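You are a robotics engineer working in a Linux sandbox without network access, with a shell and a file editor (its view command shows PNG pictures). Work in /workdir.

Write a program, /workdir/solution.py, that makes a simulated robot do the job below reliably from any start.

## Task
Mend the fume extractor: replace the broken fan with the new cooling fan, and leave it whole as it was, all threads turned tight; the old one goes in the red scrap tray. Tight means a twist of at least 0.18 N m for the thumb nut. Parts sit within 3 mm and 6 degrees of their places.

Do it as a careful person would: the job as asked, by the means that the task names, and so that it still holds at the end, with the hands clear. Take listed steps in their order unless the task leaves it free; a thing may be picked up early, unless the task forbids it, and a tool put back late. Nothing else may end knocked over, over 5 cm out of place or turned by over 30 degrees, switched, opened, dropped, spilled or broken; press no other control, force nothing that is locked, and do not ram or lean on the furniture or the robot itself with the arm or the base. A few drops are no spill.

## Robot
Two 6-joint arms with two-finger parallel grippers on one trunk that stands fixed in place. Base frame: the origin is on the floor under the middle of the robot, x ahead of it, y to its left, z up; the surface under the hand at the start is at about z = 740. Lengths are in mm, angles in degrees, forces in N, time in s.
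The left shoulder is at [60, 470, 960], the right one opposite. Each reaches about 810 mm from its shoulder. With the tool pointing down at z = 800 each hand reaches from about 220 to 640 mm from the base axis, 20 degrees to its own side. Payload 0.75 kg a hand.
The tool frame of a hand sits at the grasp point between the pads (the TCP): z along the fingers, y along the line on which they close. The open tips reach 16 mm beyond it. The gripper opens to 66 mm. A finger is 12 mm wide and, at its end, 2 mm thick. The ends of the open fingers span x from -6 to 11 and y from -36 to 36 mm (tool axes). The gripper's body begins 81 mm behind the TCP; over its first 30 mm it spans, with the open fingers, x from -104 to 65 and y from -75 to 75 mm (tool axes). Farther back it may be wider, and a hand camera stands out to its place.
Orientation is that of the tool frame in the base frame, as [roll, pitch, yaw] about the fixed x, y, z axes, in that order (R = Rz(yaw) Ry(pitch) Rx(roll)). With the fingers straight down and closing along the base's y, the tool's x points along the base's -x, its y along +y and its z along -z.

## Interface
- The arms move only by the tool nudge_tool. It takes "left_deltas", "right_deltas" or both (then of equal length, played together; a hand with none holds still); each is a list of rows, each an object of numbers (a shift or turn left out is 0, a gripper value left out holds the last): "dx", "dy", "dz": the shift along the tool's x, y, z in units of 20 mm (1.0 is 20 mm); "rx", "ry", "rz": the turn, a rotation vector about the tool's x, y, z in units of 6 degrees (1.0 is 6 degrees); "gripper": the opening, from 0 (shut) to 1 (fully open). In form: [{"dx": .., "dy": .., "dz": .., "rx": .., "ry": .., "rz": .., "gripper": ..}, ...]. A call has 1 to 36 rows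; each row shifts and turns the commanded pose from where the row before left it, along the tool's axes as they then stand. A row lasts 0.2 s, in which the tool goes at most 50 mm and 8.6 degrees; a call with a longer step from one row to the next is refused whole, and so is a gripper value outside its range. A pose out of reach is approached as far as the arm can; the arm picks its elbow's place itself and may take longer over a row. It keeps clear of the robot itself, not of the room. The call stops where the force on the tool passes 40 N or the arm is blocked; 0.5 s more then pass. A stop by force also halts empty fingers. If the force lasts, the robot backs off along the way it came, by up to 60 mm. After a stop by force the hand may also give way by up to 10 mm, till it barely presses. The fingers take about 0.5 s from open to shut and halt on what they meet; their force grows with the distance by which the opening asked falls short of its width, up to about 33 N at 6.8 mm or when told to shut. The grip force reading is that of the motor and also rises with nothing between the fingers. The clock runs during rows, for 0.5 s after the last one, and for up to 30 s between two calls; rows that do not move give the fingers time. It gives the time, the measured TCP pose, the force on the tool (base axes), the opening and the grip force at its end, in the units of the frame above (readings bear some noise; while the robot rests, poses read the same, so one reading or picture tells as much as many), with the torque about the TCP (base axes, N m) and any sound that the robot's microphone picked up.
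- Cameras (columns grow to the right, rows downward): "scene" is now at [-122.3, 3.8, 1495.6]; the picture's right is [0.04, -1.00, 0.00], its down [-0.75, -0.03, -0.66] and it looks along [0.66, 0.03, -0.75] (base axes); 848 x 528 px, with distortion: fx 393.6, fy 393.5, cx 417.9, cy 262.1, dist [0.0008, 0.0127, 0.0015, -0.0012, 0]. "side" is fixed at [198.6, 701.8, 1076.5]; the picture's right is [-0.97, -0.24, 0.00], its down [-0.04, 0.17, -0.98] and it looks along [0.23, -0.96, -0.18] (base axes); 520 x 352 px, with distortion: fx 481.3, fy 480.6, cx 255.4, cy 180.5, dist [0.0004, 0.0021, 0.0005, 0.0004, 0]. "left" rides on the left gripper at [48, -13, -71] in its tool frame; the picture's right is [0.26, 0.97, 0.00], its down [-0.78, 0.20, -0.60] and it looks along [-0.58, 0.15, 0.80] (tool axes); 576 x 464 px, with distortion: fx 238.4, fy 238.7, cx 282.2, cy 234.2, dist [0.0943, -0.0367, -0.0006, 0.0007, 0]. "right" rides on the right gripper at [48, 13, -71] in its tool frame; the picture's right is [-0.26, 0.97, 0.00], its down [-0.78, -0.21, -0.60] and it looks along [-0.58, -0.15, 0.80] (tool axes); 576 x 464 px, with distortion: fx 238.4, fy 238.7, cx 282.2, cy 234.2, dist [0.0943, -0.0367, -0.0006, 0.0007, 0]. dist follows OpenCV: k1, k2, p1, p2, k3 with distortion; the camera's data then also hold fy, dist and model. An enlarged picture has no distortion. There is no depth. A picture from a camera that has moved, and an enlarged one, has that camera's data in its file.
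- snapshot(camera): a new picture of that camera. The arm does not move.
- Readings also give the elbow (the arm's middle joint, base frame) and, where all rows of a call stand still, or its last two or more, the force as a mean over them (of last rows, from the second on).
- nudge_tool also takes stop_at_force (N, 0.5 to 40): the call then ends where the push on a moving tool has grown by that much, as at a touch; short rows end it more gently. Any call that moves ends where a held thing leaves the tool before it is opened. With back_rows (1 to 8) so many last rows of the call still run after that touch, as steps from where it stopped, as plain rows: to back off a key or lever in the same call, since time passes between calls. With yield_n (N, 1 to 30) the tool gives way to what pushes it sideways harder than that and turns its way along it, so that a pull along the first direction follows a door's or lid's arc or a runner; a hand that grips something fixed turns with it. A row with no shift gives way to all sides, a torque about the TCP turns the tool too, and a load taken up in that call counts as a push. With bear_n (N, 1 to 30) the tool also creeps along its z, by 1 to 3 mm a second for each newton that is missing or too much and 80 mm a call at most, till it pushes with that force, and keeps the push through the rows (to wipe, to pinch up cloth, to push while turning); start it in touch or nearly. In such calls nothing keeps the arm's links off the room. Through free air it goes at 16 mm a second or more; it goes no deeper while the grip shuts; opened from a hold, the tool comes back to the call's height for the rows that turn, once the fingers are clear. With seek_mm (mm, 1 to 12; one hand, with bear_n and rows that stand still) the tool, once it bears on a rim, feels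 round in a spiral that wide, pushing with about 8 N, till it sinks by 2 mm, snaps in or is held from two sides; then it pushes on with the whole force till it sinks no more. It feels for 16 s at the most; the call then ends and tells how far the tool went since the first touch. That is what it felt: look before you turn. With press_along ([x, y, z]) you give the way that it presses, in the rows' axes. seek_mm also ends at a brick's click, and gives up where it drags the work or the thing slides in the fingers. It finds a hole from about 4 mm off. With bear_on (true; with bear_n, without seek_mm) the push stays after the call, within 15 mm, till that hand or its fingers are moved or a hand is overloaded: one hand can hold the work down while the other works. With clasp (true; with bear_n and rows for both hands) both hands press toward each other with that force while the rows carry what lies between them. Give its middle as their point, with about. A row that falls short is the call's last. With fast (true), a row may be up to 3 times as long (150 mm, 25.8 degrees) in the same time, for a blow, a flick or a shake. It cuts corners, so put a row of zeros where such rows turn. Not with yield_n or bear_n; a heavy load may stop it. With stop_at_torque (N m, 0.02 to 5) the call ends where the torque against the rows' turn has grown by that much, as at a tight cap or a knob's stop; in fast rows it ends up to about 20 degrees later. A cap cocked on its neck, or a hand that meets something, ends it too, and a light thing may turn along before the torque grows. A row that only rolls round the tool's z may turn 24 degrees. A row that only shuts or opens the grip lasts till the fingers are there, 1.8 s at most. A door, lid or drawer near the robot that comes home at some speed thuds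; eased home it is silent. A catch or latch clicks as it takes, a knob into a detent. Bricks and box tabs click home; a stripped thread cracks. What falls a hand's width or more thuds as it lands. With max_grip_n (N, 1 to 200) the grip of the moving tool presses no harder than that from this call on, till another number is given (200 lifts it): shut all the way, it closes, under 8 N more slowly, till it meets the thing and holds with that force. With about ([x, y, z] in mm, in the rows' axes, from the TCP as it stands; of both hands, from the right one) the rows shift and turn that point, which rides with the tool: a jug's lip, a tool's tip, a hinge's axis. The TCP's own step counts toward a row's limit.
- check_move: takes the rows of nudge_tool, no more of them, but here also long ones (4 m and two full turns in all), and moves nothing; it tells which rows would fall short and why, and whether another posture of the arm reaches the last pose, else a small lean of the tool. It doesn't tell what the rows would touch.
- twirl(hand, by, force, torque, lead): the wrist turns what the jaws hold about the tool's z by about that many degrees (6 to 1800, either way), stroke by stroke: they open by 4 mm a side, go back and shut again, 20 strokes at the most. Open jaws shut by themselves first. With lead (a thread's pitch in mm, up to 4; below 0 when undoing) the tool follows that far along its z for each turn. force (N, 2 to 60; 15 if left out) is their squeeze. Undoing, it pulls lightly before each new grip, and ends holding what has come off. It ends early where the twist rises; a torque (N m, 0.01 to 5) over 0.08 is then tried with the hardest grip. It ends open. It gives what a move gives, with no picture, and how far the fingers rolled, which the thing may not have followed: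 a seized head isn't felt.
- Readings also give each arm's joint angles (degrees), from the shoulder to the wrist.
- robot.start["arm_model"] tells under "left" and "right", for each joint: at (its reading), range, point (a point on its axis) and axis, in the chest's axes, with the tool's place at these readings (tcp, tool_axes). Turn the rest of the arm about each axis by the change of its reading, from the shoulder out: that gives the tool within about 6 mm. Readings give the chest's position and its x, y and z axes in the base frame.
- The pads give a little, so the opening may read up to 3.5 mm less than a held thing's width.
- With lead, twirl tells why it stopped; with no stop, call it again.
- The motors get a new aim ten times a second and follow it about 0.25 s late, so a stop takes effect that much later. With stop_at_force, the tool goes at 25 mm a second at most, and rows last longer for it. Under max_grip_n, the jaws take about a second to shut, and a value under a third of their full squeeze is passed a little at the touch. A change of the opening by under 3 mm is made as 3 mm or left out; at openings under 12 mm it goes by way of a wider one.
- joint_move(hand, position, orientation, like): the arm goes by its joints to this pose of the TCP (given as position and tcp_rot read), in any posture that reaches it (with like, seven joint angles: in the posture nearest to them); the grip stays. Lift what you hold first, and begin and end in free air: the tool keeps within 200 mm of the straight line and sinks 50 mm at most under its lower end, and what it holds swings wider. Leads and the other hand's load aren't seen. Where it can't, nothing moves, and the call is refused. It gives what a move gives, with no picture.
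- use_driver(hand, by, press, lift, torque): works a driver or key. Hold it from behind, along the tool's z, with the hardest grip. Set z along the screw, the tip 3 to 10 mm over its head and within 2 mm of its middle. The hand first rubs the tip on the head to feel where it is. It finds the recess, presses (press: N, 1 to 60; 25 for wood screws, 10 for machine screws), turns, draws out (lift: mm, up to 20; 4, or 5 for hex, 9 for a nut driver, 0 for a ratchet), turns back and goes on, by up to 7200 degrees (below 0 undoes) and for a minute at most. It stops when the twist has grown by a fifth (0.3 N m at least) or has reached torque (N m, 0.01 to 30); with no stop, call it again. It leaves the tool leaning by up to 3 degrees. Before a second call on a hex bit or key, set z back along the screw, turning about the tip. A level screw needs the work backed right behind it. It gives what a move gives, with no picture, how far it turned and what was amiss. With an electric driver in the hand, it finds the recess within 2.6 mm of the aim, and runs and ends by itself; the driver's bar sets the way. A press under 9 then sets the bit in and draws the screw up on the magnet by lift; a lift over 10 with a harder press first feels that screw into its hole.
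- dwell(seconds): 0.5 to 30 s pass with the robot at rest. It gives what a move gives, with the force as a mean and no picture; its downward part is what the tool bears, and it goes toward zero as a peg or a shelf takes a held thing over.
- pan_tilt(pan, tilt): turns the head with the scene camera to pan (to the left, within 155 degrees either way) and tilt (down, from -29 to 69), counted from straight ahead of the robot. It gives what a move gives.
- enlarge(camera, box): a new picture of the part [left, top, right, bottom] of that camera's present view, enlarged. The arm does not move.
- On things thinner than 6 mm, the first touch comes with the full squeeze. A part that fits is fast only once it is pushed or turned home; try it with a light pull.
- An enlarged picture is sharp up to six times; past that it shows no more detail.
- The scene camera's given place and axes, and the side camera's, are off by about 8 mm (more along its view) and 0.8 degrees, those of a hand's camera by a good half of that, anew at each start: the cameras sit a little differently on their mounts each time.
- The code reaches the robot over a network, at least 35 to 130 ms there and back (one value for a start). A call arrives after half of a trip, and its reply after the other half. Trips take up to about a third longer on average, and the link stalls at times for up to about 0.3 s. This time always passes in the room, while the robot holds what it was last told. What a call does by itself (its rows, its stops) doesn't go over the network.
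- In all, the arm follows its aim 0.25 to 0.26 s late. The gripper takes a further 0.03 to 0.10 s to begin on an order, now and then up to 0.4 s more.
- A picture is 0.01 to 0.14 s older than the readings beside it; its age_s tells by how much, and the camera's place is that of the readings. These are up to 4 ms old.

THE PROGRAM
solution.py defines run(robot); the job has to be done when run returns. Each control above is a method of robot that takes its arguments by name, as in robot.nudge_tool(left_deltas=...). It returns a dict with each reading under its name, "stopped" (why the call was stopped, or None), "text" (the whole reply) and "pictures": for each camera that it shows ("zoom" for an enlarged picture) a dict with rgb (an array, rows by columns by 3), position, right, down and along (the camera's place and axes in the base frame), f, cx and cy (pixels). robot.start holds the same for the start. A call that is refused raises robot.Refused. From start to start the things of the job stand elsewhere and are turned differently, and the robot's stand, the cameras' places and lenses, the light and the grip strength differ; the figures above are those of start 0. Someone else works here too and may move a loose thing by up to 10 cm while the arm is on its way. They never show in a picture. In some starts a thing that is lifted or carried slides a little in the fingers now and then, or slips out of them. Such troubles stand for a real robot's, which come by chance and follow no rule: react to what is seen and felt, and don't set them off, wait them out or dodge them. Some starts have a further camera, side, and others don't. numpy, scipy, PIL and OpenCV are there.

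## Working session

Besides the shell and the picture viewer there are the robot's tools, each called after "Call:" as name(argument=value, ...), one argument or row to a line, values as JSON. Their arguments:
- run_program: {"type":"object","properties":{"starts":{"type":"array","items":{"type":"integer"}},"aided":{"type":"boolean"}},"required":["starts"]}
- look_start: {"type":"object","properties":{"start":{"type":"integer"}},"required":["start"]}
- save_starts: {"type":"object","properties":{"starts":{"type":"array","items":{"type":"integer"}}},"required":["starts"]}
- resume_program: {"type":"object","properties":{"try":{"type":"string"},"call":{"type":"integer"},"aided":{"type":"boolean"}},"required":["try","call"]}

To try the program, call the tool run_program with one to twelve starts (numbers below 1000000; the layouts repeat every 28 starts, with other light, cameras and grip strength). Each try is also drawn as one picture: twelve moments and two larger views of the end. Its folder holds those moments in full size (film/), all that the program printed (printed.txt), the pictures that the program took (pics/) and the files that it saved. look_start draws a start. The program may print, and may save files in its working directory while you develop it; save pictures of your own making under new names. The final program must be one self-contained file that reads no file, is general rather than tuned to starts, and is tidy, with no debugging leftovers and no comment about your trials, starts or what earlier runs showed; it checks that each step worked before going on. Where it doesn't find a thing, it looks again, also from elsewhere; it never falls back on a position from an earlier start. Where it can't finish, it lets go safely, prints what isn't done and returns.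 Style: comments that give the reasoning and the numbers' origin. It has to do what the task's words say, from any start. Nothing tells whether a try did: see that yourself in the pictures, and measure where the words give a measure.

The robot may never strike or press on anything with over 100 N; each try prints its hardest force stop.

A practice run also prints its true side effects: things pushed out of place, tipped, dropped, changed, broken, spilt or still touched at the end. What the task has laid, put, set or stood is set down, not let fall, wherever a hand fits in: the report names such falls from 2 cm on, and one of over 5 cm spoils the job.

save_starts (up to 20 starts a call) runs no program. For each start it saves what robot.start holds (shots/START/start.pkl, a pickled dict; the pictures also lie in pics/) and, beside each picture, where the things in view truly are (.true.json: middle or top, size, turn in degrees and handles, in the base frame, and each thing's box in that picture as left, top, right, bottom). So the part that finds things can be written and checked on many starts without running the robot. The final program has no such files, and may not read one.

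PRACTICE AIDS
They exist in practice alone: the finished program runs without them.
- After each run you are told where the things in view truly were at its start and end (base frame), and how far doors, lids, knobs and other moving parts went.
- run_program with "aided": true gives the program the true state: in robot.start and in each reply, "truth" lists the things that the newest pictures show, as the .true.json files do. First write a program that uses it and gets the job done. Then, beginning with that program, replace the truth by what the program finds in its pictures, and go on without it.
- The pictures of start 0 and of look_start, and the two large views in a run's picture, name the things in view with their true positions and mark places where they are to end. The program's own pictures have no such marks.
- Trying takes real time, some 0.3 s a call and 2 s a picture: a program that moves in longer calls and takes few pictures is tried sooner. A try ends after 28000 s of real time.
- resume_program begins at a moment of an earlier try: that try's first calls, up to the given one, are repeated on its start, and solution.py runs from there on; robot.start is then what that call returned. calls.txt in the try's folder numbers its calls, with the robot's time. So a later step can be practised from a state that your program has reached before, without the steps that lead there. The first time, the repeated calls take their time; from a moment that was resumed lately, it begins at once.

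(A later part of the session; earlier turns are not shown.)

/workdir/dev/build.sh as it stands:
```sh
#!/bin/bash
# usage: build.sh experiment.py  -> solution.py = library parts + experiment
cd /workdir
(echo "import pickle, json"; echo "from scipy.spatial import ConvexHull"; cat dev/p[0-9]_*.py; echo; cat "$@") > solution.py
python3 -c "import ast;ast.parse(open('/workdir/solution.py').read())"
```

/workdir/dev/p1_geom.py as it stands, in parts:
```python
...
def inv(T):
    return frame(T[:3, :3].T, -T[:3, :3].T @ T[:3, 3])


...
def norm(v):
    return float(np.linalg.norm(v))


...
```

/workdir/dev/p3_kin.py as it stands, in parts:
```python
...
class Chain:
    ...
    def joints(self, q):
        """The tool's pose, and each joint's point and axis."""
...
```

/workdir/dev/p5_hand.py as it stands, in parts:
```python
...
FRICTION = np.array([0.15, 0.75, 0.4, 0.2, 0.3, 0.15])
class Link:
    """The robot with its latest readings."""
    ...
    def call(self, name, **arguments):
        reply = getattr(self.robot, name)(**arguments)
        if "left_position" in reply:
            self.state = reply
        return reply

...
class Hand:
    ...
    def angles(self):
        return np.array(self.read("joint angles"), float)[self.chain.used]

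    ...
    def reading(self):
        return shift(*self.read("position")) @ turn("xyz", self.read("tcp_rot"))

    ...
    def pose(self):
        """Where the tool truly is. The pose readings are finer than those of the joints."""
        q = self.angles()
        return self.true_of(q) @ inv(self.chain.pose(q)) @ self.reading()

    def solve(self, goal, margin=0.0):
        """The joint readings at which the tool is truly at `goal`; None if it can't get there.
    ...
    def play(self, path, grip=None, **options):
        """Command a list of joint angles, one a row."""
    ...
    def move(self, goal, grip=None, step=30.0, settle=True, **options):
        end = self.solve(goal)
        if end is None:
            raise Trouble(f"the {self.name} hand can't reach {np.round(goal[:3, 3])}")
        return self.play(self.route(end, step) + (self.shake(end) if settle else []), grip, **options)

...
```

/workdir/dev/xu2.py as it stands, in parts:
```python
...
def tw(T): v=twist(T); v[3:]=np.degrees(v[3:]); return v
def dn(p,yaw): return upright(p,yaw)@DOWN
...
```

```bash
cd /workdir && cat dev/p3_kin.py dev/p4_shapes.py dev/p5_hand.py
```

```text
# ----------------------------------------------------------------------------------------------
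# Arm kinematics
# ----------------------------------------------------------------------------------------------


class Chain:
    """Forward and inverse kinematics of one arm, from robot.start["arm_model"]."""

    def __init__(self, model, chest):
        self.used = [k for k, (low, high) in enumerate(model["range"]) if high > low]
        self.home = np.array(model["at"], float)[self.used]
        self.range = np.array(model["range"], float)[self.used]
        self.points = apply(chest, np.array(model["point"], float)[self.used])
        self.axes = unit(np.array(model["axis"], float)[self.used] @ chest[:3, :3].T)
        axes = Rotation.from_matrix(np.array(model["tool_axes"], float).T).as_matrix()
        self.tool = chest @ frame(axes, model["tcp"])

    def joints(self, q):
        """The tool's pose, and each joint's point and axis."""
        turns = Rotation.from_rotvec(self.axes * np.radians(q - self.home)[:, None]).as_matrix()
        T, points, axes = np.eye(4), [], []
        for rot, point, axis in zip(turns, self.points, self.axes):
            points.append(apply(T, point))
            axes.append(T[:3, :3] @ axis)
            T = T @ frame(rot, point - rot @ point)
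        return T @ self.tool, np.array(points), np.array(axes)

    def pose(self, q):
        return self.joints(q)[0]

    def solve(self, goal, q):
        """Joint angles near q that give this pose, or None where there are none."""
        q = np.array(q, float)
        for _ in range(60):
            T, points, axes = self.joints(q)
            miss = np.r_[goal[:3, 3] - T[:3, 3], 200 * twist(goal @ inv(T))[3:]]
            if norm(miss) < 0.01:
                return q
            J = np.vstack([np.cross(axes, T[:3, 3] - points).T, 200 * axes.T])
            step = np.degrees(np.linalg.solve(J.T @ J + np.eye(6), J.T @ miss))
            q += step * min(1.0, 20 / max(np.abs(step).max(), 1e-9))
            q = np.clip(q, self.range[:, 0], self.range[:, 1])
        return None


# ----------------------------------------------------------------------------------------------
# The things. Sizes were measured in close pictures. Each frame has its origin under the middle
# of the thing, z up, and x along its length.
# ----------------------------------------------------------------------------------------------

BOARD_Z = 748.0  # the bench at 740 and the 8 mm parts board on it
DECK_Z = 40.0  # top of the extractor's base, where the fans and the shroud stand
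STACK_H = 47.0  # shroud 24, filter 13, grille 10
STUD_X, STUD_TOP = 65.0, 99.0
NUT_H, NUT_R = 14.0, 12.5
TIP = 16.0  # the fingertips reach this far beyond the TCP


def make_base():
    shape = Shape()
    # a 180 x 84 mm box with edges rounded to 4 mm
    for z in (36.0, 5.0):
        for s in (-1, 1):
            shape.rod((-86, 38 * s, z), (86, 38 * s, z), 4, BLUE, 4, 0.15 if z > 20 else 0.7)
            shape.rod((86 * s, -38, z), (86 * s, 38, z), 4, BLUE, 4, 0.15 if z > 20 else 0.7)
    corners = [(86 * sx, 38 * sy, z) for sx in (-1, 1) for sy in (-1, 1) for z in (5.0, 36.0)]
    for low, high in zip(corners[::2], corners[1::2]):
        shape.rod(low, high, 4, BLUE, 4, 0.15)
    ways = unit([w for w in np.ndindex(3, 3, 3) if w != (1, 1, 1)] - np.ones(3))
    shape.blocks.append(np.c_[ways, np.max(ways @ np.transpose(corners), 1) + 3.9])
    return shape


def make_stack(slots=True):
    """Shroud, filter and grille, one on the other."""
    shape = Shape()
    shape.ring(76, 29, 5.7, 0, WARM, "above", slack=0.15)
    shape.ring(76, 29, 5.7, 24, WARM, "below")
    shape.ring(76, 29, 5.7, 37, BLUE, "above")
    shape.ring(76, 29, 5.7, STACK_H, BLUE, slack=0.15)
    for k in range(12 if slots else 0):
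        shape.ring(2.87, 22.76, 2.87, STACK_H, DARK, centre=((k - 5.5) * 8.594, 0), step=6)
    shape.block(76, 29, 5.7, 0, STACK_H)
    return shape


def make_nut():
    shape = Shape()
    shape.circle(NUT_R, NUT_H, YELLOW, step=2)
    shape.circle(3.3, NUT_H, DARK, step=1.3)
    shape.rod((0, 0, 4), (0, 0, NUT_H), NUT_R, YELLOW, 2, 0.25)
    shape.block(NUT_R - 0.2, NUT_R - 0.2, NUT_R - 0.2, 3, NUT_H)
    return shape


def make_fingers(gap):
    """The outline of both fingers as their own camera sees it, in the tool frame."""
    shape = Shape()
    for s in (-1, 1):
        def at(x, y, z):
            return np.array([x, s * (gap / 2 + y), z])
        face = (48, 0, -71)
        shape.line(at(7.9, 3.0, 14), at(12.75, 13.3, -10), (0, -s, 0), face, DARK, 2, 0.05)
        shape.line(at(6.0, -0.08, TIP), at(-0.8, -0.08, TIP), (0, s, -1), face, DARK, 0.6, 0.05)
        shape.line(at(-3.0, 0.12, 14), at(-13.05, 2.86, -14), (1, s, 0), face, DARK, 2, 0.05)
    return shape


def make_hand(gap, body):
    """Blocks a little larger than the fingers (and the gripper's body), to mask what they hide."""
    shape = Shape()
    for s in (-1, 1):
        rims = ((TIP + 0.7, -3, 8.3, -0.7, 3), (-14, -14.5, 15, 2, 16.5), (-32, -21, 20, 3.5, 25))
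        shape.hull([(x, s * (gap / 2 + y), z) for z, *xy in rims for x in xy[:2] for y in xy[2:]])
        shape.hull([(x, s * (gap / 2 + y), z) for x in (-25, 27) for y in (2, 32) for z in (-32, -81)])
    if body:
        shape.hull([(x, y, z) for x in (-104, 65) for y in (-78, 78) for z in (-70, -230)])
    return shape


def nut_seat(side, lift=0.0):
    return shift(side * STUD_X, 0, DECK_Z + STACK_H + lift)


BASE, STACK, NUT = make_base(), make_stack(), make_nut()
STACK_SEAT = shift(z=DECK_Z)


def make_extractor(nuts=(-1, 1), slots=True):
    shape = BASE.joined(make_stack(slots), STACK_SEAT)
    for side in nuts:
        shape = shape.joined(NUT, nut_seat(side))
    return shape


# ----------------------------------------------------------------------------------------------
# One arm: where it truly is, and how it gets somewhere
# ----------------------------------------------------------------------------------------------

DOWN = turn("y", 180)  # the tool pointing down, its camera on the -x side
ROW_KEYS = ("dx", "dy", "dz", "rx", "ry", "rz")
# Half the dead band that friction leaves in each joint (degrees), from slow sweeps to and fro.
FRICTION = np.array([0.15, 0.75, 0.4, 0.2, 0.3, 0.15])


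class Link:
    """The robot with its latest readings."""

    def __init__(self, robot):
        self.robot, self.state = robot, robot.start

    def call(self, name, **arguments):
        reply = getattr(self.robot, name)(**arguments)
        if "left_position" in reply:
            self.state = reply
        return reply

    def picture(self, camera, box=None):
        if box is None:
            return View(self.call("snapshot", camera=camera)["pictures"][camera])
        return View(self.call("enlarge", camera=camera, box=[int(round(b)) for b in box])["pictures"]["zoom"])


class Hand:
    def __init__(self, link, name):
        self.link, self.name, self.side = link, name, 1 if name == "left" else -1
        start = link.state
        chest = frame(np.array(start["chest axes"], float).T, start["chest position"])
        self.chain = Chain(start["arm_model"][name], chest)
        self.aim = self.chain.home.copy()  # the commanded pose, as joint angles
        self.mount = shift(48, -13 * self.side, -71) @ turn("xyz", [-36.64, 0, 90 - 14.84 * self.side])
        # The true pose is that of the readings with six joint offsets (radians) and a shift (mm).
        self.error = np.zeros(9)
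        self.doubt = np.diag(np.r_[np.radians([0.6, 0.6, 0.8, 2, 2, 3]), 10, 10, 6] ** 2)
        self.fixed_at = self.angles()

    def read(self, what):
        return self.link.state[f"{self.name}_{what}"]

    def angles(self):
        return np.array(self.read("joint angles"), float)[self.chain.used]

    def gap(self):
        return float(self.read("finger_gap"))

    def reading(self):
        return shift(*self.read("position")) @ turn("xyz", self.read("tcp_rot"))

    def true_of(self, q):
        return shift(*self.error[6:]) @ self.chain.pose(q + np.degrees(self.error[:6]))

    def pose(self):
        """Where the tool truly is. The pose readings are finer than those of the joints."""
        q = self.angles()
        return self.true_of(q) @ inv(self.chain.pose(q)) @ self.reading()

    def solve(self, goal, margin=0.0):
        """The joint readings at which the tool is truly at `goal`; None if it can't get there.

        With a margin (mm) the wrist keeps so far within the stretched arm's length."""
        goal = shift(*-self.error[6:]) @ goal
        wrist = apply(goal, [0, 0, -199.7]) - self.chain.points[1]
        if norm(wrist) > 605.0 - margin:
            return None
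        bearing = np.degrees(np.arctan2(wrist[1], wrist[0]))
        roll = wrap(yaw_of(goal @ inv(DOWN)) - bearing) * self.side
        q = self.chain.solve(goal, [-self.side * bearing, 15, 75, 0, 90, np.clip(roll, -170, 170)])
        if q is None:
            return None
        q -= np.degrees(self.error[:6])
        return q if np.all((q > self.chain.range[:, 0] + 3) & (q < self.chain.range[:, 1] - 3)) else None

    def play(self, path, grip=None, **options):
        """Command a list of joint angles, one a row."""
        reply = None
        for first in range(0, len(path), 36):
            rows, before = [], self.chain.pose(self.aim)
            for q in path[first:first + 36]:
                after = self.chain.pose(q)
                step = twist(inv(before) @ after)
                rows.append(dict(zip(ROW_KEYS, map(float, np.r_[step[:3] / 20, np.degrees(step[3:]) / 6]))))
                if grip is not None:
                    rows[-1]["gripper"] = float(grip) / 66
                before = after
            reply = self.link.call("nudge_tool", **{f"{self.name}_deltas": rows}, **options)
            self.aim = np.array(q)
            if reply["stopped"] or "bear_n" in options:
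                self.aim = self.angles()
                break
        return reply

    def route(self, end, step=30.0):
        """Joint angles along a straight line from the commanded pose, in steps that fit a row."""
        A, B = self.chain.pose(self.aim), self.chain.pose(end)
        turned = sum(angle_of(inv(self.chain.pose(a)) @ self.chain.pose(b))
                     for a, b in zip(np.linspace(self.aim, end, 5)[:-1], np.linspace(self.aim, end, 5)[1:]))
        count = max(1, int(np.ceil(max(norm(B[:3, 3] - A[:3, 3]) / step, turned / 7.5))))
        path = []
        for share in np.arange(1, count + 1) / count:
            q = self.aim + share * (end - self.aim)
            straight = self.chain.solve(frame(self.chain.pose(q)[:3, :3], A[:3, 3] + share * (B[:3, 3] - A[:3, 3])), q)
            path.append(q if straight is None else straight)
        return path

    def shake(self, q, size=1.0):
        """A fading to and fro, which leaves each joint in the middle of its dead band."""
        return [q + size * a * (-1) ** k * FRICTION * [2.2, 1.5, -2.2, 2.2, 2.2, 2.2] for k, a in enumerate(np.linspace(1, 0, 9))]

    def move(self, goal, grip=None, step=30.0, settle=True, **options):
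        end = self.solve(goal)
        if end is None:
            raise Trouble(f"the {self.name} hand can't reach {np.round(goal[:3, 3])}")
        return self.play(self.route(end, step) + (self.shake(end) if settle else []), grip, **options)

    def set_grip(self, gap, **options):
        return self.play([self.aim, self.aim], gap, **options)

    def view(self, box=None):
        view = self.link.picture(self.name, box)
        view.pose = self.pose() @ self.mount
        view.hiders = [(make_hand(self.gap(), False), inv(self.mount))]
        return view

    def fix(self, view, expected, fit):
        """Correct the error model: a thing that stands at `expected` was seen at fit.pose."""
        q = self.angles()
        moved = min(1.0, 0.15 + np.abs(q - self.fixed_at).max() / 25)
        # The joints' play and sag change with the posture; the wrist's play is about 1.3 degrees.
        self.doubt += np.diag(np.r_[np.radians([0.25, 0.25, 0.3, 0.7, 0.7, 0.5]), 1, 1, 1] ** 2) * moved ** 2
        _, points, axes = self.chain.joints(q + np.degrees(self.error[:6]))
        back = expected[:3, :3].T
        slopes = np.zeros((6, 9))
        slopes[:3, :6] = back @ np.cross(axes, expected[:3, 3] - self.error[6:] - points).T
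        slopes[3:, :6] = back @ axes.T
        slopes[:3, 6:] = back
        information = np.linalg.inv(self.doubt) + slopes.T @ fit.information @ slopes
        self.doubt = np.linalg.inv(information)
        seen, before, step = inv(view.pose) @ fit.pose, self.error.copy(), np.zeros(9)
        for _ in range(3):
            miss = -twist(inv(expected) @ self.pose() @ self.mount @ seen)
            step = self.doubt @ slopes.T @ fit.information @ (miss + slopes @ step)
            self.error = before + step
        self.fixed_at, view.pose = q, self.pose() @ self.mount


class Trouble(Exception):
    """A step could not be done."""
```

```bash
cd /workdir && cat dev/xu2.py dev/e4.py dev/lib.py dev/truth0.py dev/mont.py; cat truths.txt | head -80
```

```text
np.set_printoptions(precision=2, suppress=True, linewidth=200)
def tw(T): v=twist(T); v[3:]=np.degrees(v[3:]); return v
def dn(p,yaw): return upright(p,yaw)@DOWN
def things(r, name): return [t for t in r['truth'] if t['name'] == name and 'centre' in t]
def brief(r,*names): return [(t['name'],t['centre'],t['yaw'],t['tilt']) for t in r['truth'] if 'centre' in t and 'yaw' in t and any(n in t['name'] for n in names)]
def say(h, tag=''):
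    r = h.link.state; n=h.name
    print(tag, r['time_s'], r[n+'_position'], r[n+'_tcp_rot'], 'F', r.get(n+'_mean force', r[n+'_wrist_force']), 'T', r[n+'_torque'], 'gap', r[n+'_finger_gap'], r[n+'_finger_force'], r['stopped'], [l for l in r['text'].split('\n') if not l.startswith(('left', 'right', 'chest', 'head', 'time'))])
N=[0]
def keep(view,tag,**more):
    N[0]+=1
    pickle.dump(dict(pic=dict(rgb=view.rgb,f=view.f[0],fy=view.f[1],cx=view.c[0],cy=view.c[1],dist=view.dist,position=view.pose[:3,3],right=view.pose[:3,0],down=view.pose[:3,1],along=view.pose[:3,2]),hiders=[(s.blocks,p) for s,p in view.hiders],**more),open('%03d_%s.pkl'%(N[0],tag),'wb'))
def calib_fingers(h):
    v=h.view([150,110,430,300]); v.hiders=[]; v.pose=h.mount.copy(); S=make_fingers(h.gap())
    G,sc=slide_shape(v,S,np.eye(4),13)
    F=fit_shape([v],S,G,[5,5,5,.4,.4,.4],reaches=(4,3,2,1,.6,.5),prior=np.eye(4))
    h.mount=inv(F.pose)@h.mount; print('fingers',h.name,round(F.share,2),tw(F.pose))
def look(h,S,X,coarse=None,box=None,tag='look'):
    v=h.view(box); g=X
    if coarse is not None:
        g,sc=slide_shape(v,coarse,X,28)
        g=fit_shape([v],coarse,g,[10,10,10,6,6,6],reaches=(6,4,3,2)).pose
    F=fit_shape([v],S,g,[10,10,10,6,6,6],reaches=(3,2,1.5,.8,.6))
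    if F.share>.4: h.fix(v,X,F)
    print('  look',h.name,round(F.share,2),tw(inv(X)@F.pose),'err',np.degrees(h.error[:6]),h.error[6:])
    keep(v,tag,X=X)
    return v
def truths(L,*names):
    r=L.call('snapshot',camera='scene'); print('   T',brief(r,*names))
def scene_zoom(L,p,tag,half=70,cam='scene'):
    v=View(L.robot.start['pictures'][cam]) if 'pictures' in L.robot.start and cam in L.robot.start['pictures'] else L.picture(cam)
    c=v.project(np.array(p,float)); z=L.picture(cam,[c[0]-half,c[1]-half*.62,c[0]+half,c[1]+half*.62]); keep(z,tag); return z
def place(h,G,n=3,tol=0.5,grip=None,size=1.0):
    for k in range(n):
        want=h.solve(G); end=want+h.droop
        h.play(h.route(end)+h.shake(end,size),grip)
        q=h.chain.solve(h.reading(),h.angles()); miss=tw(inv(G)@h.pose())
        print('   place',miss,h.aim-q)
        h.droop+=0.7*(h.aim-q-h.droop)
        if norm(miss[:3])<tol: break
def roll(h,deg,grip=None):
    n=int(np.ceil(abs(deg)/24)); rows=[dict(rz=deg/n/6) for _ in range(n)]
    h.aim=h.aim.copy(); h.aim[5]-=h.side*deg
    return rows
def run(robot):
    L=Link(robot); l=Hand(L,'left'); r=Hand(L,'right'); l.droop=np.zeros(6)
    b=things(robot.start,'fume extractor base')[0]; X=upright(b['centre'][:2]+[748],b['yaw'])
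    r.move(dn((330,-400,1000),0),settle=False)
    l.move(dn((420,170,900),-20)); calib_fingers(l)
    S=make_extractor(); C=make_extractor(slots=False); S1=make_extractor(nuts=(1,))
    nut=(X@nut_seat(-1))[:3,3]
    l.move(dn(nut+[0,0,70],-40)); look(l,S,X,C)
    yaw=-48-150
    l.move(dn(nut+[0,0,70],-120)); l.move(dn(nut+[0,0,60],yaw)); look(l,S,X,C); print(l.angles())
    place(l,dn(nut+[0,0,40],yaw),grip=40); look(l,S,X)
    G=dn(nut+[0,0,22],yaw); place(l,G,n=4); look(l,S,X); print(tw(inv(G)@l.pose()))
    for k in range(16):
        L.call('nudge_tool',left_deltas=[dict(gripper=0)],max_grip_n=200 if k==0 else 15); say(l,'shut')
        rows=roll(l,-300); L.call('nudge_tool',left_deltas=rows); say(l,'turn')
        rows=[dict(gripper=36/66)]+roll(l,300); L.call('nudge_tool',left_deltas=rows)
        v=look(l,S1,X); F=fit_shape([v],NUT,X@nut_seat(-1,k*.8),[1,1,5,1,1,.01],reaches=(4,2,1,.6)); 
        lift=tw(inv(X@nut_seat(-1))@F.pose)
        print(k,'nut',lift,F.share,'hand',tw(inv(G)@l.pose()),brief(L.state,'nut'))
        G=dn(nut+[0,0,22+lift[2]],yaw); end=l.solve(G)+l.droop; l.play([end])
        if lift[2]>11.3: break
    scene_zoom(L,nut,'post')
import glob,pickle,sys,json
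from scipy.spatial import ConvexHull
for f in sorted(glob.glob('/workdir/dev/p[0-9]_*.py')): exec(compile(open(f).read(),f,'exec'))
np.set_printoptions(precision=2, suppress=True, linewidth=200)
sys.path.insert(0,'/workdir/dev')
from mont import mont
def ld(f): return pickle.load(open(glob.glob(f)[0],'rb'))
def draw(view, items, zoom=1, crop=True):
    im=cv2.resize(view.rgb[:,:,::-1],None,fx=zoom,fy=zoom,interpolation=cv2.INTER_CUBIC).copy()
    allp=[]
    for shape,pose in items:
        pts,pix,nrm,con,sl=visible_edges(view,shape,inv(view.pose)@pose)
        if len(pts)==0: continue
        off,st=edge_candidates(view,pix,nrm,con,3)
        ok=np.any((st>0)&(np.abs(off)<3*np.hypot(.35,sl*view.f[0]/np.median(pts[:,2]))[:,None]),1)
        for p,o in zip(pix,ok):
            q=((p+.5)*zoom-.5)
            cv2.circle(im,tuple(np.round(q*16).astype(int)),20,(0,255,0) if o else (255,0,255),-1,cv2.LINE_AA,4)
        allp.append(pix*zoom)
    if crop and allp:
        p=np.vstack(allp); a=np.maximum(p.min(0)-30,0).astype(int); b=(p.max(0)+30).astype(int)
        im=im[a[1]:b[1],a[0]:b[0]]
    return im
def rectify(view, pose, z, hx, hy, s=6):
    x,y=np.meshgrid(np.arange(-hx*s,hx*s+1)/s,-np.arange(-hy*s,hy*s+1)/s)
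    P=apply(pose,np.stack([x,y,np.full(x.shape,z)],-1))
    im=cv2.remap(view.rgb,view.project(P).astype(np.float32),None,cv2.INTER_CUBIC)[:,:,::-1].copy()
    for k in range(-(hx//10)*10,hx+1,10):
        cv2.line(im,((k+hx)*s,0),((k+hx)*s,8),(0,255,255),1); cv2.putText(im,str(k),((k+hx)*s-8,20),0,.35,(0,255,255),1)
    for k in range(-(hy//10)*10,hy+1,10):
        cv2.line(im,(0,(hy-k)*s),(8,(hy-k)*s),(0,255,255),1); cv2.putText(im,str(k),(10,(hy-k)*s+4),0,.35,(0,255,255),1)
    return im
def tcp(r,h): return shift(*r[h+'_position'])@turn('xyz',r[h+'_tcp_rot'])
def tw(T): v=twist(T); v[3:]=np.degrees(v[3:]); return v
def lv(f):
    d=ld(f); v=View(d['pic'])
    for blocks,p in d.get('hiders',[]):
        s=Shape(); s.blocks=blocks; v.hiders.append((s,p))
    return v,d
def last(): return sorted(glob.glob('/workdir/runs/*'))[-1]
import json,glob,numpy as np
def truth(s):
    T={}
    for f in glob.glob(f'/workdir/shots/{s}/pics/*.true.json'):
        for t in json.load(open(f))['things']:
            if 'centre' in t: T[t['name']]=t
    return T
import sys,pickle,cv2,numpy as np,os
def load(f):
    if f.endswith('.pkl'): return pickle.load(open(f,'rb'))['pic']['rgb'][:,:,::-1].copy()
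    return cv2.imread(f)
def mont(ims,cols=3,w=576,names=None,out='/workdir/pics/a.png'):
    o=[]
    for i,im in enumerate(ims):
        s=w/im.shape[1]; im=cv2.resize(im,None,fx=s,fy=s,interpolation=cv2.INTER_AREA if s<1 else cv2.INTER_CUBIC)
        if names: cv2.putText(im,names[i],(4,16),0,0.55,(0,255,255),1)
        o.append(im)
    h=max(i.shape[0] for i in o)
    o=[np.pad(i,((0,h-i.shape[0]),(0,max(0,w-i.shape[1])),(0,0)))[:,:w] for i in o]
    while len(o)%cols: o.append(o[0]*0)
    cv2.imwrite(out,np.vstack([np.hstack(o[r:r+cols]) for r in range(0,len(o),cols)]))
if __name__=='__main__':
    cols=int(sys.argv[1]); w=int(sys.argv[2]); fs=sys.argv[3:]
    mont([load(f) for f in fs],cols,w,[os.path.basename(f) for f in fs])
--- 0 [331.2, 121.9, 1026.3] [369.1, -193.7, 1020.5] [2.6, 49.0] ['side']
    cooling fan [346.0, -87.0, 758.0]  75.0 
    fume extractor base [479.0, 77.0, 797.0]  -127.0 
    fume extractor leaflet [715.0, -40.0, 873.0]  -90.0 
    grey parts board [445.0, -37.0, 744.0]  -91.0 
    red scrap tray [501.0, -282.0, 763.0]  -91.0 
--- 1 [346.9, 62.8, 1033.5] [307.7, -174.0, 1078.9] [-16.4, 58.6] ['side']
    cooling fan [300.0, -72.0, 758.0]  40.0 
    fume extractor base [461.0, -62.0, 797.0]  -101.0 
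    fume extractor leaflet [713.0, -31.0, 873.0]  -89.0 
    grey parts board [437.0, -21.0, 744.0]  -89.0 
    red scrap tray [503.0, -264.0, 763.0]  -89.0 
--- 2 [268.5, 106.1, 1064.7] [321.6, -145.5, 1039.2] [-19.0, 45.1] ['side']
    cooling fan [301.0, -93.0, 758.0]  117.0 
    fume extractor base [468.0, 71.0, 797.0]  -50.0 
    fume extractor leaflet [715.0, -90.0, 873.0]  -90.0 
    grey parts board [446.0, -57.0, 744.0]  -90.0 
    red scrap tray [414.0, -332.0, 763.0]  90.0 
--- 3 [300.1, 186.7, 1089.4] [329.4, -125.9, 1025.1] [0.5, 54.9] ['side']
    cooling fan [512.0, -101.0, 758.0]  -176.0 
    fume extractor base [461.0, 110.0, 797.0]  -74.0 
    fume extractor leaflet [710.0, -31.0, 873.0]  -92.0 
    grey parts board [429.0, -4.0, 744.0]  -92.0 
    red scrap tray [324.0, -257.0, 763.0]  77.0 
--- 4 [343.0, 78.1, 976.8] [364.4, -203.4, 1025.9] [-7.2, 56.4] ['side']
    cooling fan [288.0, -14.0, 758.0]  161.0 
    fume extractor base [387.0, -53.0, 797.0]  -92.0 
    fume extractor leaflet [665.0, -40.0, 873.0]  -90.0 
    grey parts board [391.0, -81.0, 744.0]  -88.0 
    red scrap tray [352.0, -285.0, 763.0]  -13.0 
--- 5 [350.7, 30.1, 976.1] [341.6, -240.4, 1094.7] [-32.0, 58.2] ['side']
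    cooling fan [368.0, -236.0, 758.0]  -82.0 
    fume extractor base [474.0, -84.0, 797.0]  -117.0 
    fume extractor leaflet [715.0, -40.0, 873.0]  -90.0 
    grey parts board [444.0, -46.0, 744.0]  -90.0 
    red scrap tray [503.0, -292.0, 763.0]  -90.0 
--- 6 [285.9, 37.4, 1041.5] [420.0, -356.5, 1047.8] [-24.0, 51.6] ['side']
    cooling fan [331.0, -223.0, 758.0]  -81.0 
    fume extractor base [400.0, -75.0, 797.0]  -74.0 
    grey parts board [449.0, -52.0, 744.0]  -90.0 
    red scrap tray [509.0, -297.0, 763.0]  -90.0 
--- 7 [331.2, 121.6, 1011.7] [317.6, -154.1, 1066.1] [-17.2, 54.2] ['side']
    cooling fan [352.0, -190.0, 758.0]  49.0 
    fume extractor base [460.0, 27.0, 797.0]  -72.0 
    fume extractor leaflet [715.0, -40.0, 873.0]  -90.0 
    grey parts board [433.0, -37.0, 744.0]  -87.0 
    red scrap tray [506.0, -279.0, 763.0]  -87.0 
--- 8 [323.7, 140.9, 1021.4] [354.8, -219.6, 1019.0] [-5.7, 61.4] ['side']
    cooling fan [326.0, -62.0, 758.0]  -162.0 
    fume extractor base [460.0, 19.0, 797.0]  -89.0 
    fume extractor leaflet [663.0, -68.0, 873.0]  -92.0 
    grey parts board [395.0, -90.0, 744.0]  -90.0 
    orange cloth [604.0, 377.0, 766.0] None None {'name': 'orange cloth', 'centre': [604.0, 377.0, 766.0], 'corners': [[473.0, 407.0, 754.0], [724.0, 268.0, 756.0], [746.0, 299.0, 741.0], [490.0, 419.0, 741.0]], 'top_z': 827.0, 'own_corners': [[490.0, 419.0, 741.0], [630.0, 393.0, 741.0], [746.0, 299.0, 741.0], [548.0, 418.0, 800.0]], 'lies_open': 0.19, 'box': [297, 262, 409, 319]}
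    red scrap tray [455.0, -335.0, 763.0]  -90.0 
--- 9 [351.7, -0.5, 975.9] [351.3, -299.2, 1043.0] [-16.9, 45.9] ['side']
    cooling fan [291.0, -242.0, 758.0]  -174.0 
    fume extractor base [343.0, -79.0, 797.0]  -111.0 
    fume extractor leaflet [665.0, -40.0, 873.0]  -90.0 
    grey parts board [395.0, -40.0, 744.0]  -90.0 
    red scrap tray [455.0, -285.0, 763.0]  -90.0 
--- 10 [350.0, 42.8, 1020.0] [354.3, -307.6, 1082.4] [-19.4, 45.9] ['side']
    cooling fan [327.0, -224.0, 758.0]  -72.0 
    fume extractor base [481.0, -49.0, 797.0]  -53.0 
    fume extractor leaflet [715.0, -40.0, 873.0]  -90.0 
    grey parts board [448.0, -91.0, 744.0]  -90.0 
    red scrap tray [328.0, -354.0, 763.0]  -34.0 
--- 11 [335.5, 109.5, 1025.7] [307.5, -174.3, 1069.0] [-29.7, 59.2] ['side']
    cooling fan [335.0, 58.0, 758.0]  -157.0 
    fume extractor base [478.0, -74.0, 797.0]  -121.0 
    fume extractor leaflet [715.0, 34.0, 873.0]  -89.0 
    grey parts board [427.0, -38.0, 744.0]  -89.0 
    red scrap tray [330.0, -256.0, 763.0]  -106.0 
--- 12 [389.5, 147.1, 977.0] [401.9, -224.7, 1019.4] [-3.7, 56.4] ['side']
    cooling fan [489.0, -198.0, 758.0]  47.0 
    fume extractor base [451.0, 63.0, 797.0]  -97.0 
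    fume extractor leaflet [715.0, -40.0, 873.0]  -90.0 
    grey parts board [440.0, -56.0, 744.0]  -89.0 
    orange cloth [654.0, 427.0, 766.0] None None {'name': 'orange cloth', 'centre': [654.0, 427.0, 766.0], 'corners': [[523.0, 457.0, 754.0], [774.0, 318.0, 756.0], [796.0, 349.0, 741.0], [540.0, 469.0, 741.0]], 'top_z': 827.0, 'own_corners': [[540.0, 469.0, 741.0], [680.0, 443.0, 741.0], [796.0, 349.0, 741.0], [598.0, 468.0, 800.0]], 'lies_open': 0.19, 'box': [308, 269, 440, 349]}
    red scrap tray [505.0, -300.0, 763.0]  -89.0 
--- 13 [339.3, 95.3, 1003.5] [314.6, -160.6, 1090.4] [5.1, 63.5] ['side']
```

View /workdir/start0/pics/000_scene.png

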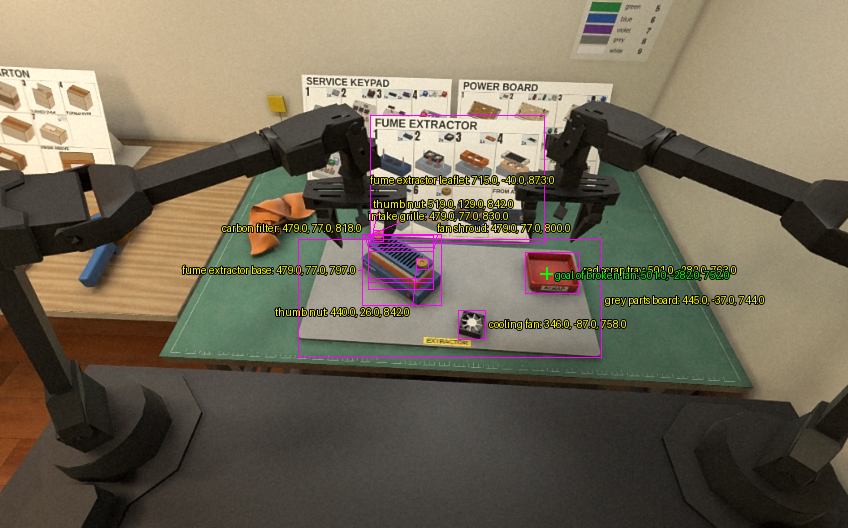

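```bash
cd /workdir && ls runs/010_start20 | head -50; tail -30 runs/010_start20/printed.txt; tail -12 runs/010_start20/calls.txt | cut -c1-200; grep -A6 -- '--- 20' truths.txt
```

```text
001_look.pkl
002_look.pkl
003_look.pkl
004_look.pkl
005_look.pkl
006_look.pkl
007_look.pkl
008_look.pkl
009_look.pkl
010_look.pkl
011_look.pkl
012_look.pkl
013_look.pkl
014_look.pkl
015_look.pkl
016_look.pkl
017_look.pkl
018_look.pkl
019_look.pkl
020_look.pkl
021_post.pkl
calls.txt
film
film.png
pics
printed.txt
solution.py
  look left 0.93 [ 0.09  0.36 -0.12  0.06  0.02  0.18] err [ 0.17  0.19  0.01 -0.17 -1.42  3.13] [-3.43 -0.73  2.76]
8 nut [ 0.16 -0.23  6.12  0.43  0.15  0.  ] 0.803030303030303 hand [ 0.05  0.61  0.65 -0.09 -0.24 -0.02] [('thumb nut', [422.0, 68.0, 848.0], 49.0, 0), ('thumb nut', [389.0, -58.0, 842.0], -104.0, 0)]
shut 119.7 [424.0, 71.2, 861.9] [-179.6, 1.1, -20.9] F [1.7, -1.95, 0.1] T [0.11, 0.02, -0.01] gap 23.2 15.4 None []
turn 122.9 [423.2, 70.8, 862.2] [179.2, 0.9, -81.3] F [1.3, -0.3, -0.6] T [0.05, 0.01, -0.02] gap 23.2 15.1 None []
  look left 0.92 [-0.1  -0.02  0.14  0.06  0.05 -0.02] err [ 0.16  0.21  0.01 -0.12 -1.43  3.13] [-3.33 -0.71  2.74]
9 nut [-0.19 -0.16  6.16  0.64  0.12 -0.  ] 0.803030303030303 hand [ 0.95  0.8   0.82 -0.06  0.13 -0.44] [('thumb nut', [422.0, 69.0, 848.0], -11.0, 0), ('thumb nut', [389.0, -58.0, 842.0], -104.0, 0)]
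shut 128.7 [423.3, 71.5, 861.7] [-179.5, 1.1, -20.7] F [1.15, -1.25, -0.64] T [-0.13, -0.11, -0.03] gap 24.8 15.1 None []
turn 132.1 [423.0, 71.2, 862.6] [179.2, 1.0, -81.1] F [0.0, -0.7, -0.4] T [0.09, 0.07, -0.05] gap 24.8 15.2 None []
  look left 0.93 [-0.13  0.53  0.03  0.03  0.02  0.23] err [ 0.18  0.21  0.03 -0.11 -1.43  2.96] [-3.34 -0.67  2.83]
10 nut [ 0.11  0.01  6.52  0.13  0.11 -0.  ] 0.8333333333333334 hand [ 0.66  0.18  0.89  0.05  0.12 -0.14] [('thumb nut', [421.0, 68.0, 848.0], -71.0, 0), ('thumb nut', [389.0, -58.0, 842.0], -104.0, 0)]
shut 138.0 [423.3, 71.2, 862.9] [-179.6, 1.1, -20.7] F [-0.69, 1.19, -0.23] T [0.14, 0.04, 0.01] gap 24.8 15.6 None []
turn 141.2 [423.2, 71.5, 863.3] [179.2, 1.0, -81.2] F [-3.4, 3.5, 0.0] T [-0.08, -0.14, 0.02] gap 24.8 15.8 None []
  look left 0.92 [ 0.21  0.09 -0.05  0.06 -0.06  0.06] err [ 0.18  0.21  0.02 -0.13 -1.4   2.91] [-3.27 -0.75  2.92]
11 nut [-0.02  0.09  6.65  0.22  0.14  0.  ] 0.8484848484848485 hand [ 1.13 -0.15 -0.91  0.08  0.09 -0.4 ] [('thumb nut', [421.0, 68.0, 848.0], -131.0, 0), ('thumb nut', [389.0, -58.0, 842.0], -104.0, 0)]
shut 147.6 [424.6, 71.0, 863.4] [-179.7, 0.9, -20.7] F [3.44, -4.0, 0.44] T [-0.03, 0.08, -0.02] gap 23.2 15.2 None []
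turn 150.8 [423.2, 70.6, 863.8] [179.3, 0.9, -81.3] F [1.0, -1.0, 0.7] T [0.05, 0.0, 0.01] gap 23.2 15.3 None []
  look left 0.93 [-0.05 -0.28  0.08 -0.01  0.03 -0.05] err [ 0.16  0.23  0.02 -0.13 -1.44  2.93] [-3.29 -0.82  2.93]
12 nut [-0.2   0.1   6.53  0.26 -0.1  -0.  ] 0.8484848484848485 hand [-0.18  0.67 -0.66  0.06 -0.09 -0.34] [('thumb nut', [422.0, 69.0, 848.0], 169.0, 0), ('thumb nut', [389.0, -58.0, 842.0], -104.0, 0)]
shut 156.6 [423.7, 71.7, 863.8] [-179.6, 1.2, -20.8] F [-0.66, 1.01, -0.05] T [-0.17, -0.02, 0.0] gap 24.8 15.2 None []
turn 159.8 [423.3, 71.2, 863.9] [179.2, 1.0, -81.1] F [-0.3, 0.5, -0.4] T [-0.02, -0.06, -0.04] gap 24.8 14.9 None []
  look left 0.93 [ 0.08 -0.06 -0.2   0.03 -0.03 -0.16] err [ 0.14  0.22  0.01 -0.11 -1.39  3.05] [-3.31 -0.89  2.95]
13 nut [-0.09  0.38  6.86 -0.06 -0.   -0.  ] 0.8484848484848485 hand [ 1.45  0.51 -1.1  -0.06  0.28 -0.78] [('thumb nut', [422.0, 68.0, 848.0], 109.0, 0), ('thumb nut', [389.0, -58.0, 842.0], -104.0, 0)]
shut 165.7 [424.6, 71.2, 863.8] [-179.4, 0.8, -20.8] F [1.9, -1.79, 0.29] T [0.08, 0.17, 0.01] gap 24.4 14.7 None []
turn 168.8 [423.4, 70.7, 864.0] [179.3, 0.8, -81.4] F [-0.4, 0.9, 0.0] T [0.02, 0.06, 0.03] gap 23.6 12.0 None []
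  look left 0.92 [-0.3  -0.25  0.19 -0.09 -0.02 -0.18] err [ 0.16  0.22  0.01 -0.12 -1.44  3.22] [-3.45 -0.99  2.88]
14 nut [-0.3   0.03  6.4   0.35  0.03 -0.  ] 0.9090909090909091 hand [ 1.23  0.33 -0.29 -0.06  0.22 -0.52] [('thumb nut', [422.0, 69.0, 848.0], 37.0, 0), ('thumb nut', [389.0, -58.0, 842.0], -104.0, 0)]
shut 174.5 [424.2, 71.4, 863.6] [-179.5, 0.8, -21.0] F [0.69, -0.88, -0.45] T [-0.07, 0.04, 0.02] gap 24.4 15.7 None []
turn 177.6 [423.2, 70.2, 864.1] [179.3, 0.7, -81.5] F [2.9, -3.4, -0.3] T [0.1, 0.11, 0.0] gap 24.0 14.8 None []
  look left 0.93 [ 0.1  -0.07 -0.12  0.06  0.05 -0.15] err [ 0.13  0.22  0.01 -0.07 -1.4   3.3 ] [-3.43 -0.96  2.85]
15 nut [-0.25  0.19  6.66  0.14 -0.08 -0.  ] 0.8939393939393939 hand [ 1.1   0.62 -1.04  0.01  0.28 -0.45] [('thumb nut', [422.0, 69.0, 848.0], -20.0, 0), ('thumb nut', [389.0, -58.0, 842.0], -104.0, 0)]
87 164.3 s nudge_tool
88 165.7 s nudge_tool
89 168.8 s nudge_tool
90 172.2 s nudge_tool
91 172.3 s snapshot
92 173.1 s nudge_tool
93 174.5 s nudge_tool
94 177.6 s nudge_tool
95 181.2 s nudge_tool
96 181.3 s snapshot
97 182.1 s nudge_tool
98 182.2 s enlarge
--- 20 [340.6, 90.9, 999.9] [307.0, -174.8, 1089.1] [0.7, 58.9] ['side']
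    cooling fan [332.0, -156.0, 758.0]  112.0 
    fume extractor base [405.0, 4.0, 797.0]  -105.0 
    fume extractor leaflet [715.0, -40.0, 873.0]  -90.0 
    grey parts board [439.0, -53.0, 744.0]  -88.0 
    red scrap tray [393.0, -320.0, 763.0]  175.0 
--- 21 [350.1, 228.9, 1072.9] [330.7, -122.4, 1034.7] [-12.9, 48.5] ['side']
```

```bash
cd /workdir && cat > dev/e5.py <<'EOF'
LOG=[]
def fine(h): return h.chain.solve(h.reading(),h.angles())
def rec(h,tag):
    s=h.link.state; n=h.name
    LOG.append(dict(tag=tag,hand=n,t=s['time_s'],aim=h.aim.copy(),q=fine(h),F=s[n+'_wrist_force'],T=s[n+'_torque'],Fm=s.get(n+'_mean force'),joints=h.chain.joints(fine(h))))
def creep_to(h,want,n=4):
    out=[]
    for k in range(n):
        q=fine(h); e=want-q
        s=np.where(np.abs(e)<np.array([.02,.03,.03,.05,.05,.1]),0,np.sign(e))
        mid=h.lag.mean(0)
        aim=np.where(s>0,want+h.lag[1],np.where(s<0,want+h.lag[0],q+mid))
        h.play([aim,aim]); rec(h,'push')
        q2=fine(h); lag=h.aim-q2
        h.lag[1]=np.where(s>0,lag,h.lag[1]); h.lag[0]=np.where(s<0,lag,h.lag[0])
        m=tw(inv(h.chain.pose(want))@h.reading()); out.append(np.round(m[:3],1).tolist())
        if norm(m[:3])<.35: break
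    h.play([fine(h)+h.lag.mean(0)]); rec(h,'relax')
    m=tw(inv(h.chain.pose(want))@h.reading())
    print(out,'->',m)
def run(robot):
    L=Link(robot); l=Hand(L,'left'); r=Hand(L,'right'); rng=np.random.default_rng(0)
    r.move(dn((330,-400,1000),0),settle=False)
    for h,P in ((l,(420,80,900)),(l,(330,250,880)),(r,(380,-200,880))):
        h.lag=np.array([-FRICTION,FRICTION])
        if h is r: l.move(dn((330,400,1000),0),settle=False)
        h.move(dn(P,-40*h.side),settle=False); rec(h,'far')
        for k in range(7):
            want=h.solve(dn(np.array(P)+rng.normal(0,2,3),-40*h.side))
            creep_to(h,want)
        print(h.lag)
        L.call('dwell',seconds=5); rec(h,'dwell'); print('after 5 s',tw(inv(h.chain.pose(want))@h.reading()))
    pickle.dump(LOG,open('log.pkl','wb'))
EOF
dev/build.sh dev/xu2.py dev/e5.py
```

```text
(no output)
```

Call:
run_program(
  starts=[20],
  aided=true,
)

```text
start 20: the program ran to its end; ended at 120 s after 107 calls; force stops 0; side effects: none; picture: runs/011_start20/film.png
truly, at the start (base frame, mm): fume extractor base middle [405.0, 4.0, 797.0], turned -105.0 degrees; cooling fan middle [332.0, -156.0, 758.0], turned 112.0 degrees; fan shroud middle [405.0, 4.0, 800.0], turned -105.0 degrees; carbon filter middle [405.0, 4.0, 818.0], turned -105.0 degrees; intake grille middle [405.0, 4.0, 830.0], turned -105.0 degrees; thumb nut middle [421.0, 67.0, 842.0], turned -105.0 degrees; thumb nut middle [389.0, -59.0, 842.0], turned -105.0 degrees; red scrap tray top [393.0, -320.0, 752.0], turned 175.0 degrees; grey parts board middle [439.0, -53.0, 744.0], turned -88.0 degrees; red scrap tray middle [393.0, -320.0, 763.0], turned 175.0 degrees; fume extractor leaflet middle [715.0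, -40.0, 873.0], turned -90.0 degrees
truly, at the end (base frame, mm): fume extractor base middle [405.0, 4.0, 797.0], turned -105.0 degrees; cooling fan middle [332.0, -156.0, 758.0], turned 112.0 degrees; fan shroud middle [405.0, 4.0, 800.0], turned -105.0 degrees; carbon filter middle [405.0, 4.0, 818.0], turned -105.0 degrees; intake grille middle [405.0, 4.0, 830.0], turned -105.0 degrees; thumb nut middle [421.0, 67.0, 842.0], turned -105.0 degrees; thumb nut middle [389.0, -59.0, 842.0], turned -105.0 degrees; red scrap tray top [393.0, -320.0, 752.0], turned 175.0 degrees; red scrap tray middle [393.0, -320.0, 763.0], turned 175.0 degrees; grey parts board middle [439.0, -53.0, 744.0], turned -88.0 degrees; fume extractor leaflet middle [715.0, -40.0, 873.0], turned -90.0 degrees; orange cloth middle [654.0, 427.0, 766.0], its own corners [[540.0, 469.0, 741.0], [680.0, 443.0, 741.0], [796.0, 349.0, 741.0], [598.0, 468.0, 800.0]], 19% lying open
44 -0.38  0.2  -0.2   0.1 ]
[[-2.8, 0.0, -1.4], [1.2, 0.0, 1.1], [0.2, -0.6, 0.1], [-1.2, -0.7, 0.1]] -> [-1.31 -1.11 -0.11  0.2  -0.3  -0.3 ]
[[-0.5, -1.0, 1.0], [0.1, 0.9, -0.6], [0.0, 0.4, -0.9], [0.4, 0.0, 0.7]] -> [-0.37 -0.55  0.08  0.2  -0.1   0.2 ]
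[[-0.6, 0.5, 0.6], [-0.6, 0.0, -0.2], [0.4, -0.3, 0.5], [0.6, -0.0, -0.1]] -> [ 0.87 -0.29  0.41  0.2   0.1  -0.  ]
[[-0.0, 0.3, 0.2]] -> [ 0.62  0.38 -0.23  0.2  -0.   -0.1 ]
[[-0.3, 0.9, 0.1], [-0.3, -0.6, -1.9], [-0.3, -0.7, -0.7], [0.8, -0.5, 0.6]] -> [ 1.27 -0.39  0.14 -0.1   0.2   0.  ]
[[-0.16 -1.38 -0.14 -0.2  -0.21 -0.02]
 [ 0.17  0.5   0.41  0.19 -0.13  0.03]]
after 5 s [ 0.65 -0.66 -0.36 -0.1   0.1   0.  ]
[[0.3, -0.8, 0.4], [-0.2, 0.2, -0.6], [0.2, 0.1, 2.6], [-0.0, -0.2, 0.1]] -> [-0.07 -0.29 -0.2   0.2   0.1  -0.  ]
[[-0.7, 0.7, -1.0], [0.6, 0.1, 0.1], [0.5, -1.0, 0.4], [-0.8, 0.9, -1.1]] -> [-0.94  1.2  -1.19  0.2  -0.1   0.4 ]
[[-1.9, 0.7, -0.7], [-0.6, -0.4, -0.5], [1.3, -1.2, 0.5], [1.3, -0.4, 1.0]] -> [ 1.15 -0.43  1.04 -0.    0.2   0.2 ]
[[0.7, -0.3, 0.2], [-0.6, 0.1, 0.3], [0.4, 0.7, 0.3], [0.4, -0.4, -0.6]] -> [ 0.05 -0.54 -0.42 -0.   -0.2  -0.2 ]
[[-0.3, -1.5, 0.4], [-1.1, 0.2, -1.5], [0.4, -0.3, -0.5], [1.3, -1.2, 1.2]] -> [ 1.2  -1.18  1.11  0.3   0.4  -0.2 ]
[[-0.7, 0.8, -0.5], [-0.6, -0.5, -0.1], [-0.5, -0.6, -0.1], [-0.4, 0.5, -0.0]] -> [ 0.28  0.5  -0.03 -0.1  -0.    0.1 ]
[[0.8, 0.2, 1.0], [0.1, -0.0, -0.1]] -> [-0.06 -0.05 -0.17 -0.    0.1   0.1 ]
[[-0.15 -0.67 -0.52 -0.32  0.04  0.2 ]
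 [ 0.17  0.55  0.33 -0.04  0.37  0.42]]
after 5 s [-0.2  -0.07 -0.47  0.    0.    0.1 ]
[[0.4, 0.3, 2.2], [-0.4, -0.0, 2.1], [-0.3, -0.3, 0.6], [-0.3, 0.0, -1.4]] -> [-0.38  0.12 -1.27 -0.1  -0.2   0.1 ]
[[0.3, -0.2, 1.0], [0.6, 0.8, -0.7], [-0.1, -0.4, -1.0], [-0.8, 0.7, 0.0]] -> [-0.65  0.74 -0.18 -0.2  -0.    0.5 ]
[[0.5, -0.7, 0.0], [-0.3, -0.1, -0.3], [0.0, -0.0, -0.3]] -> [ 0.02 -0.02 -0.39  0.1  -0.   -0.3 ]
[[-0.4, 0.6, 1.6], [0.4, 0.4, 0.0], [0.3, 0.4, -0.5], [0.3, 0.1, 0.4]] -> [ 0.35  0.18  0.41 -0.   -0.1  -0.1 ]
[[0.3, -0.5, 1.3], [0.1, -0.6, -0.2], [-0.2, 0.3, -1.6], [-0.3, -0.0, -0.4]] -> [-0.28 -0.09 -0.34 -0.2  -0.2   0.4 ]
[[0.4, -1.1, 0.2], [0.4, -0.6, 1.7], [-1.1, 0.5, -0.1], [-0.0, 0.3, -0.9]] -> [-0.03  0.33 -1.02 -0.   -0.4  -0.1 ]
[[-0.4, 0.8, 2.3], [0.2, 1.5, -0.7], [0.0, -0.5, -1.1], [0.1, -0.7, 0.4]] -> [-0.   -0.73  0.28  0.2   0.1  -0.1 ]
[[-0.03 -1.11 -0.1  -0.2  -0.11 -0.15]
 [ 0.    0.42  0.01 -0.03 -0.05 -0.09]]
after 5 s [-0.32 -0.35 -0.22  0.1  -0.   -0.1 ]
```

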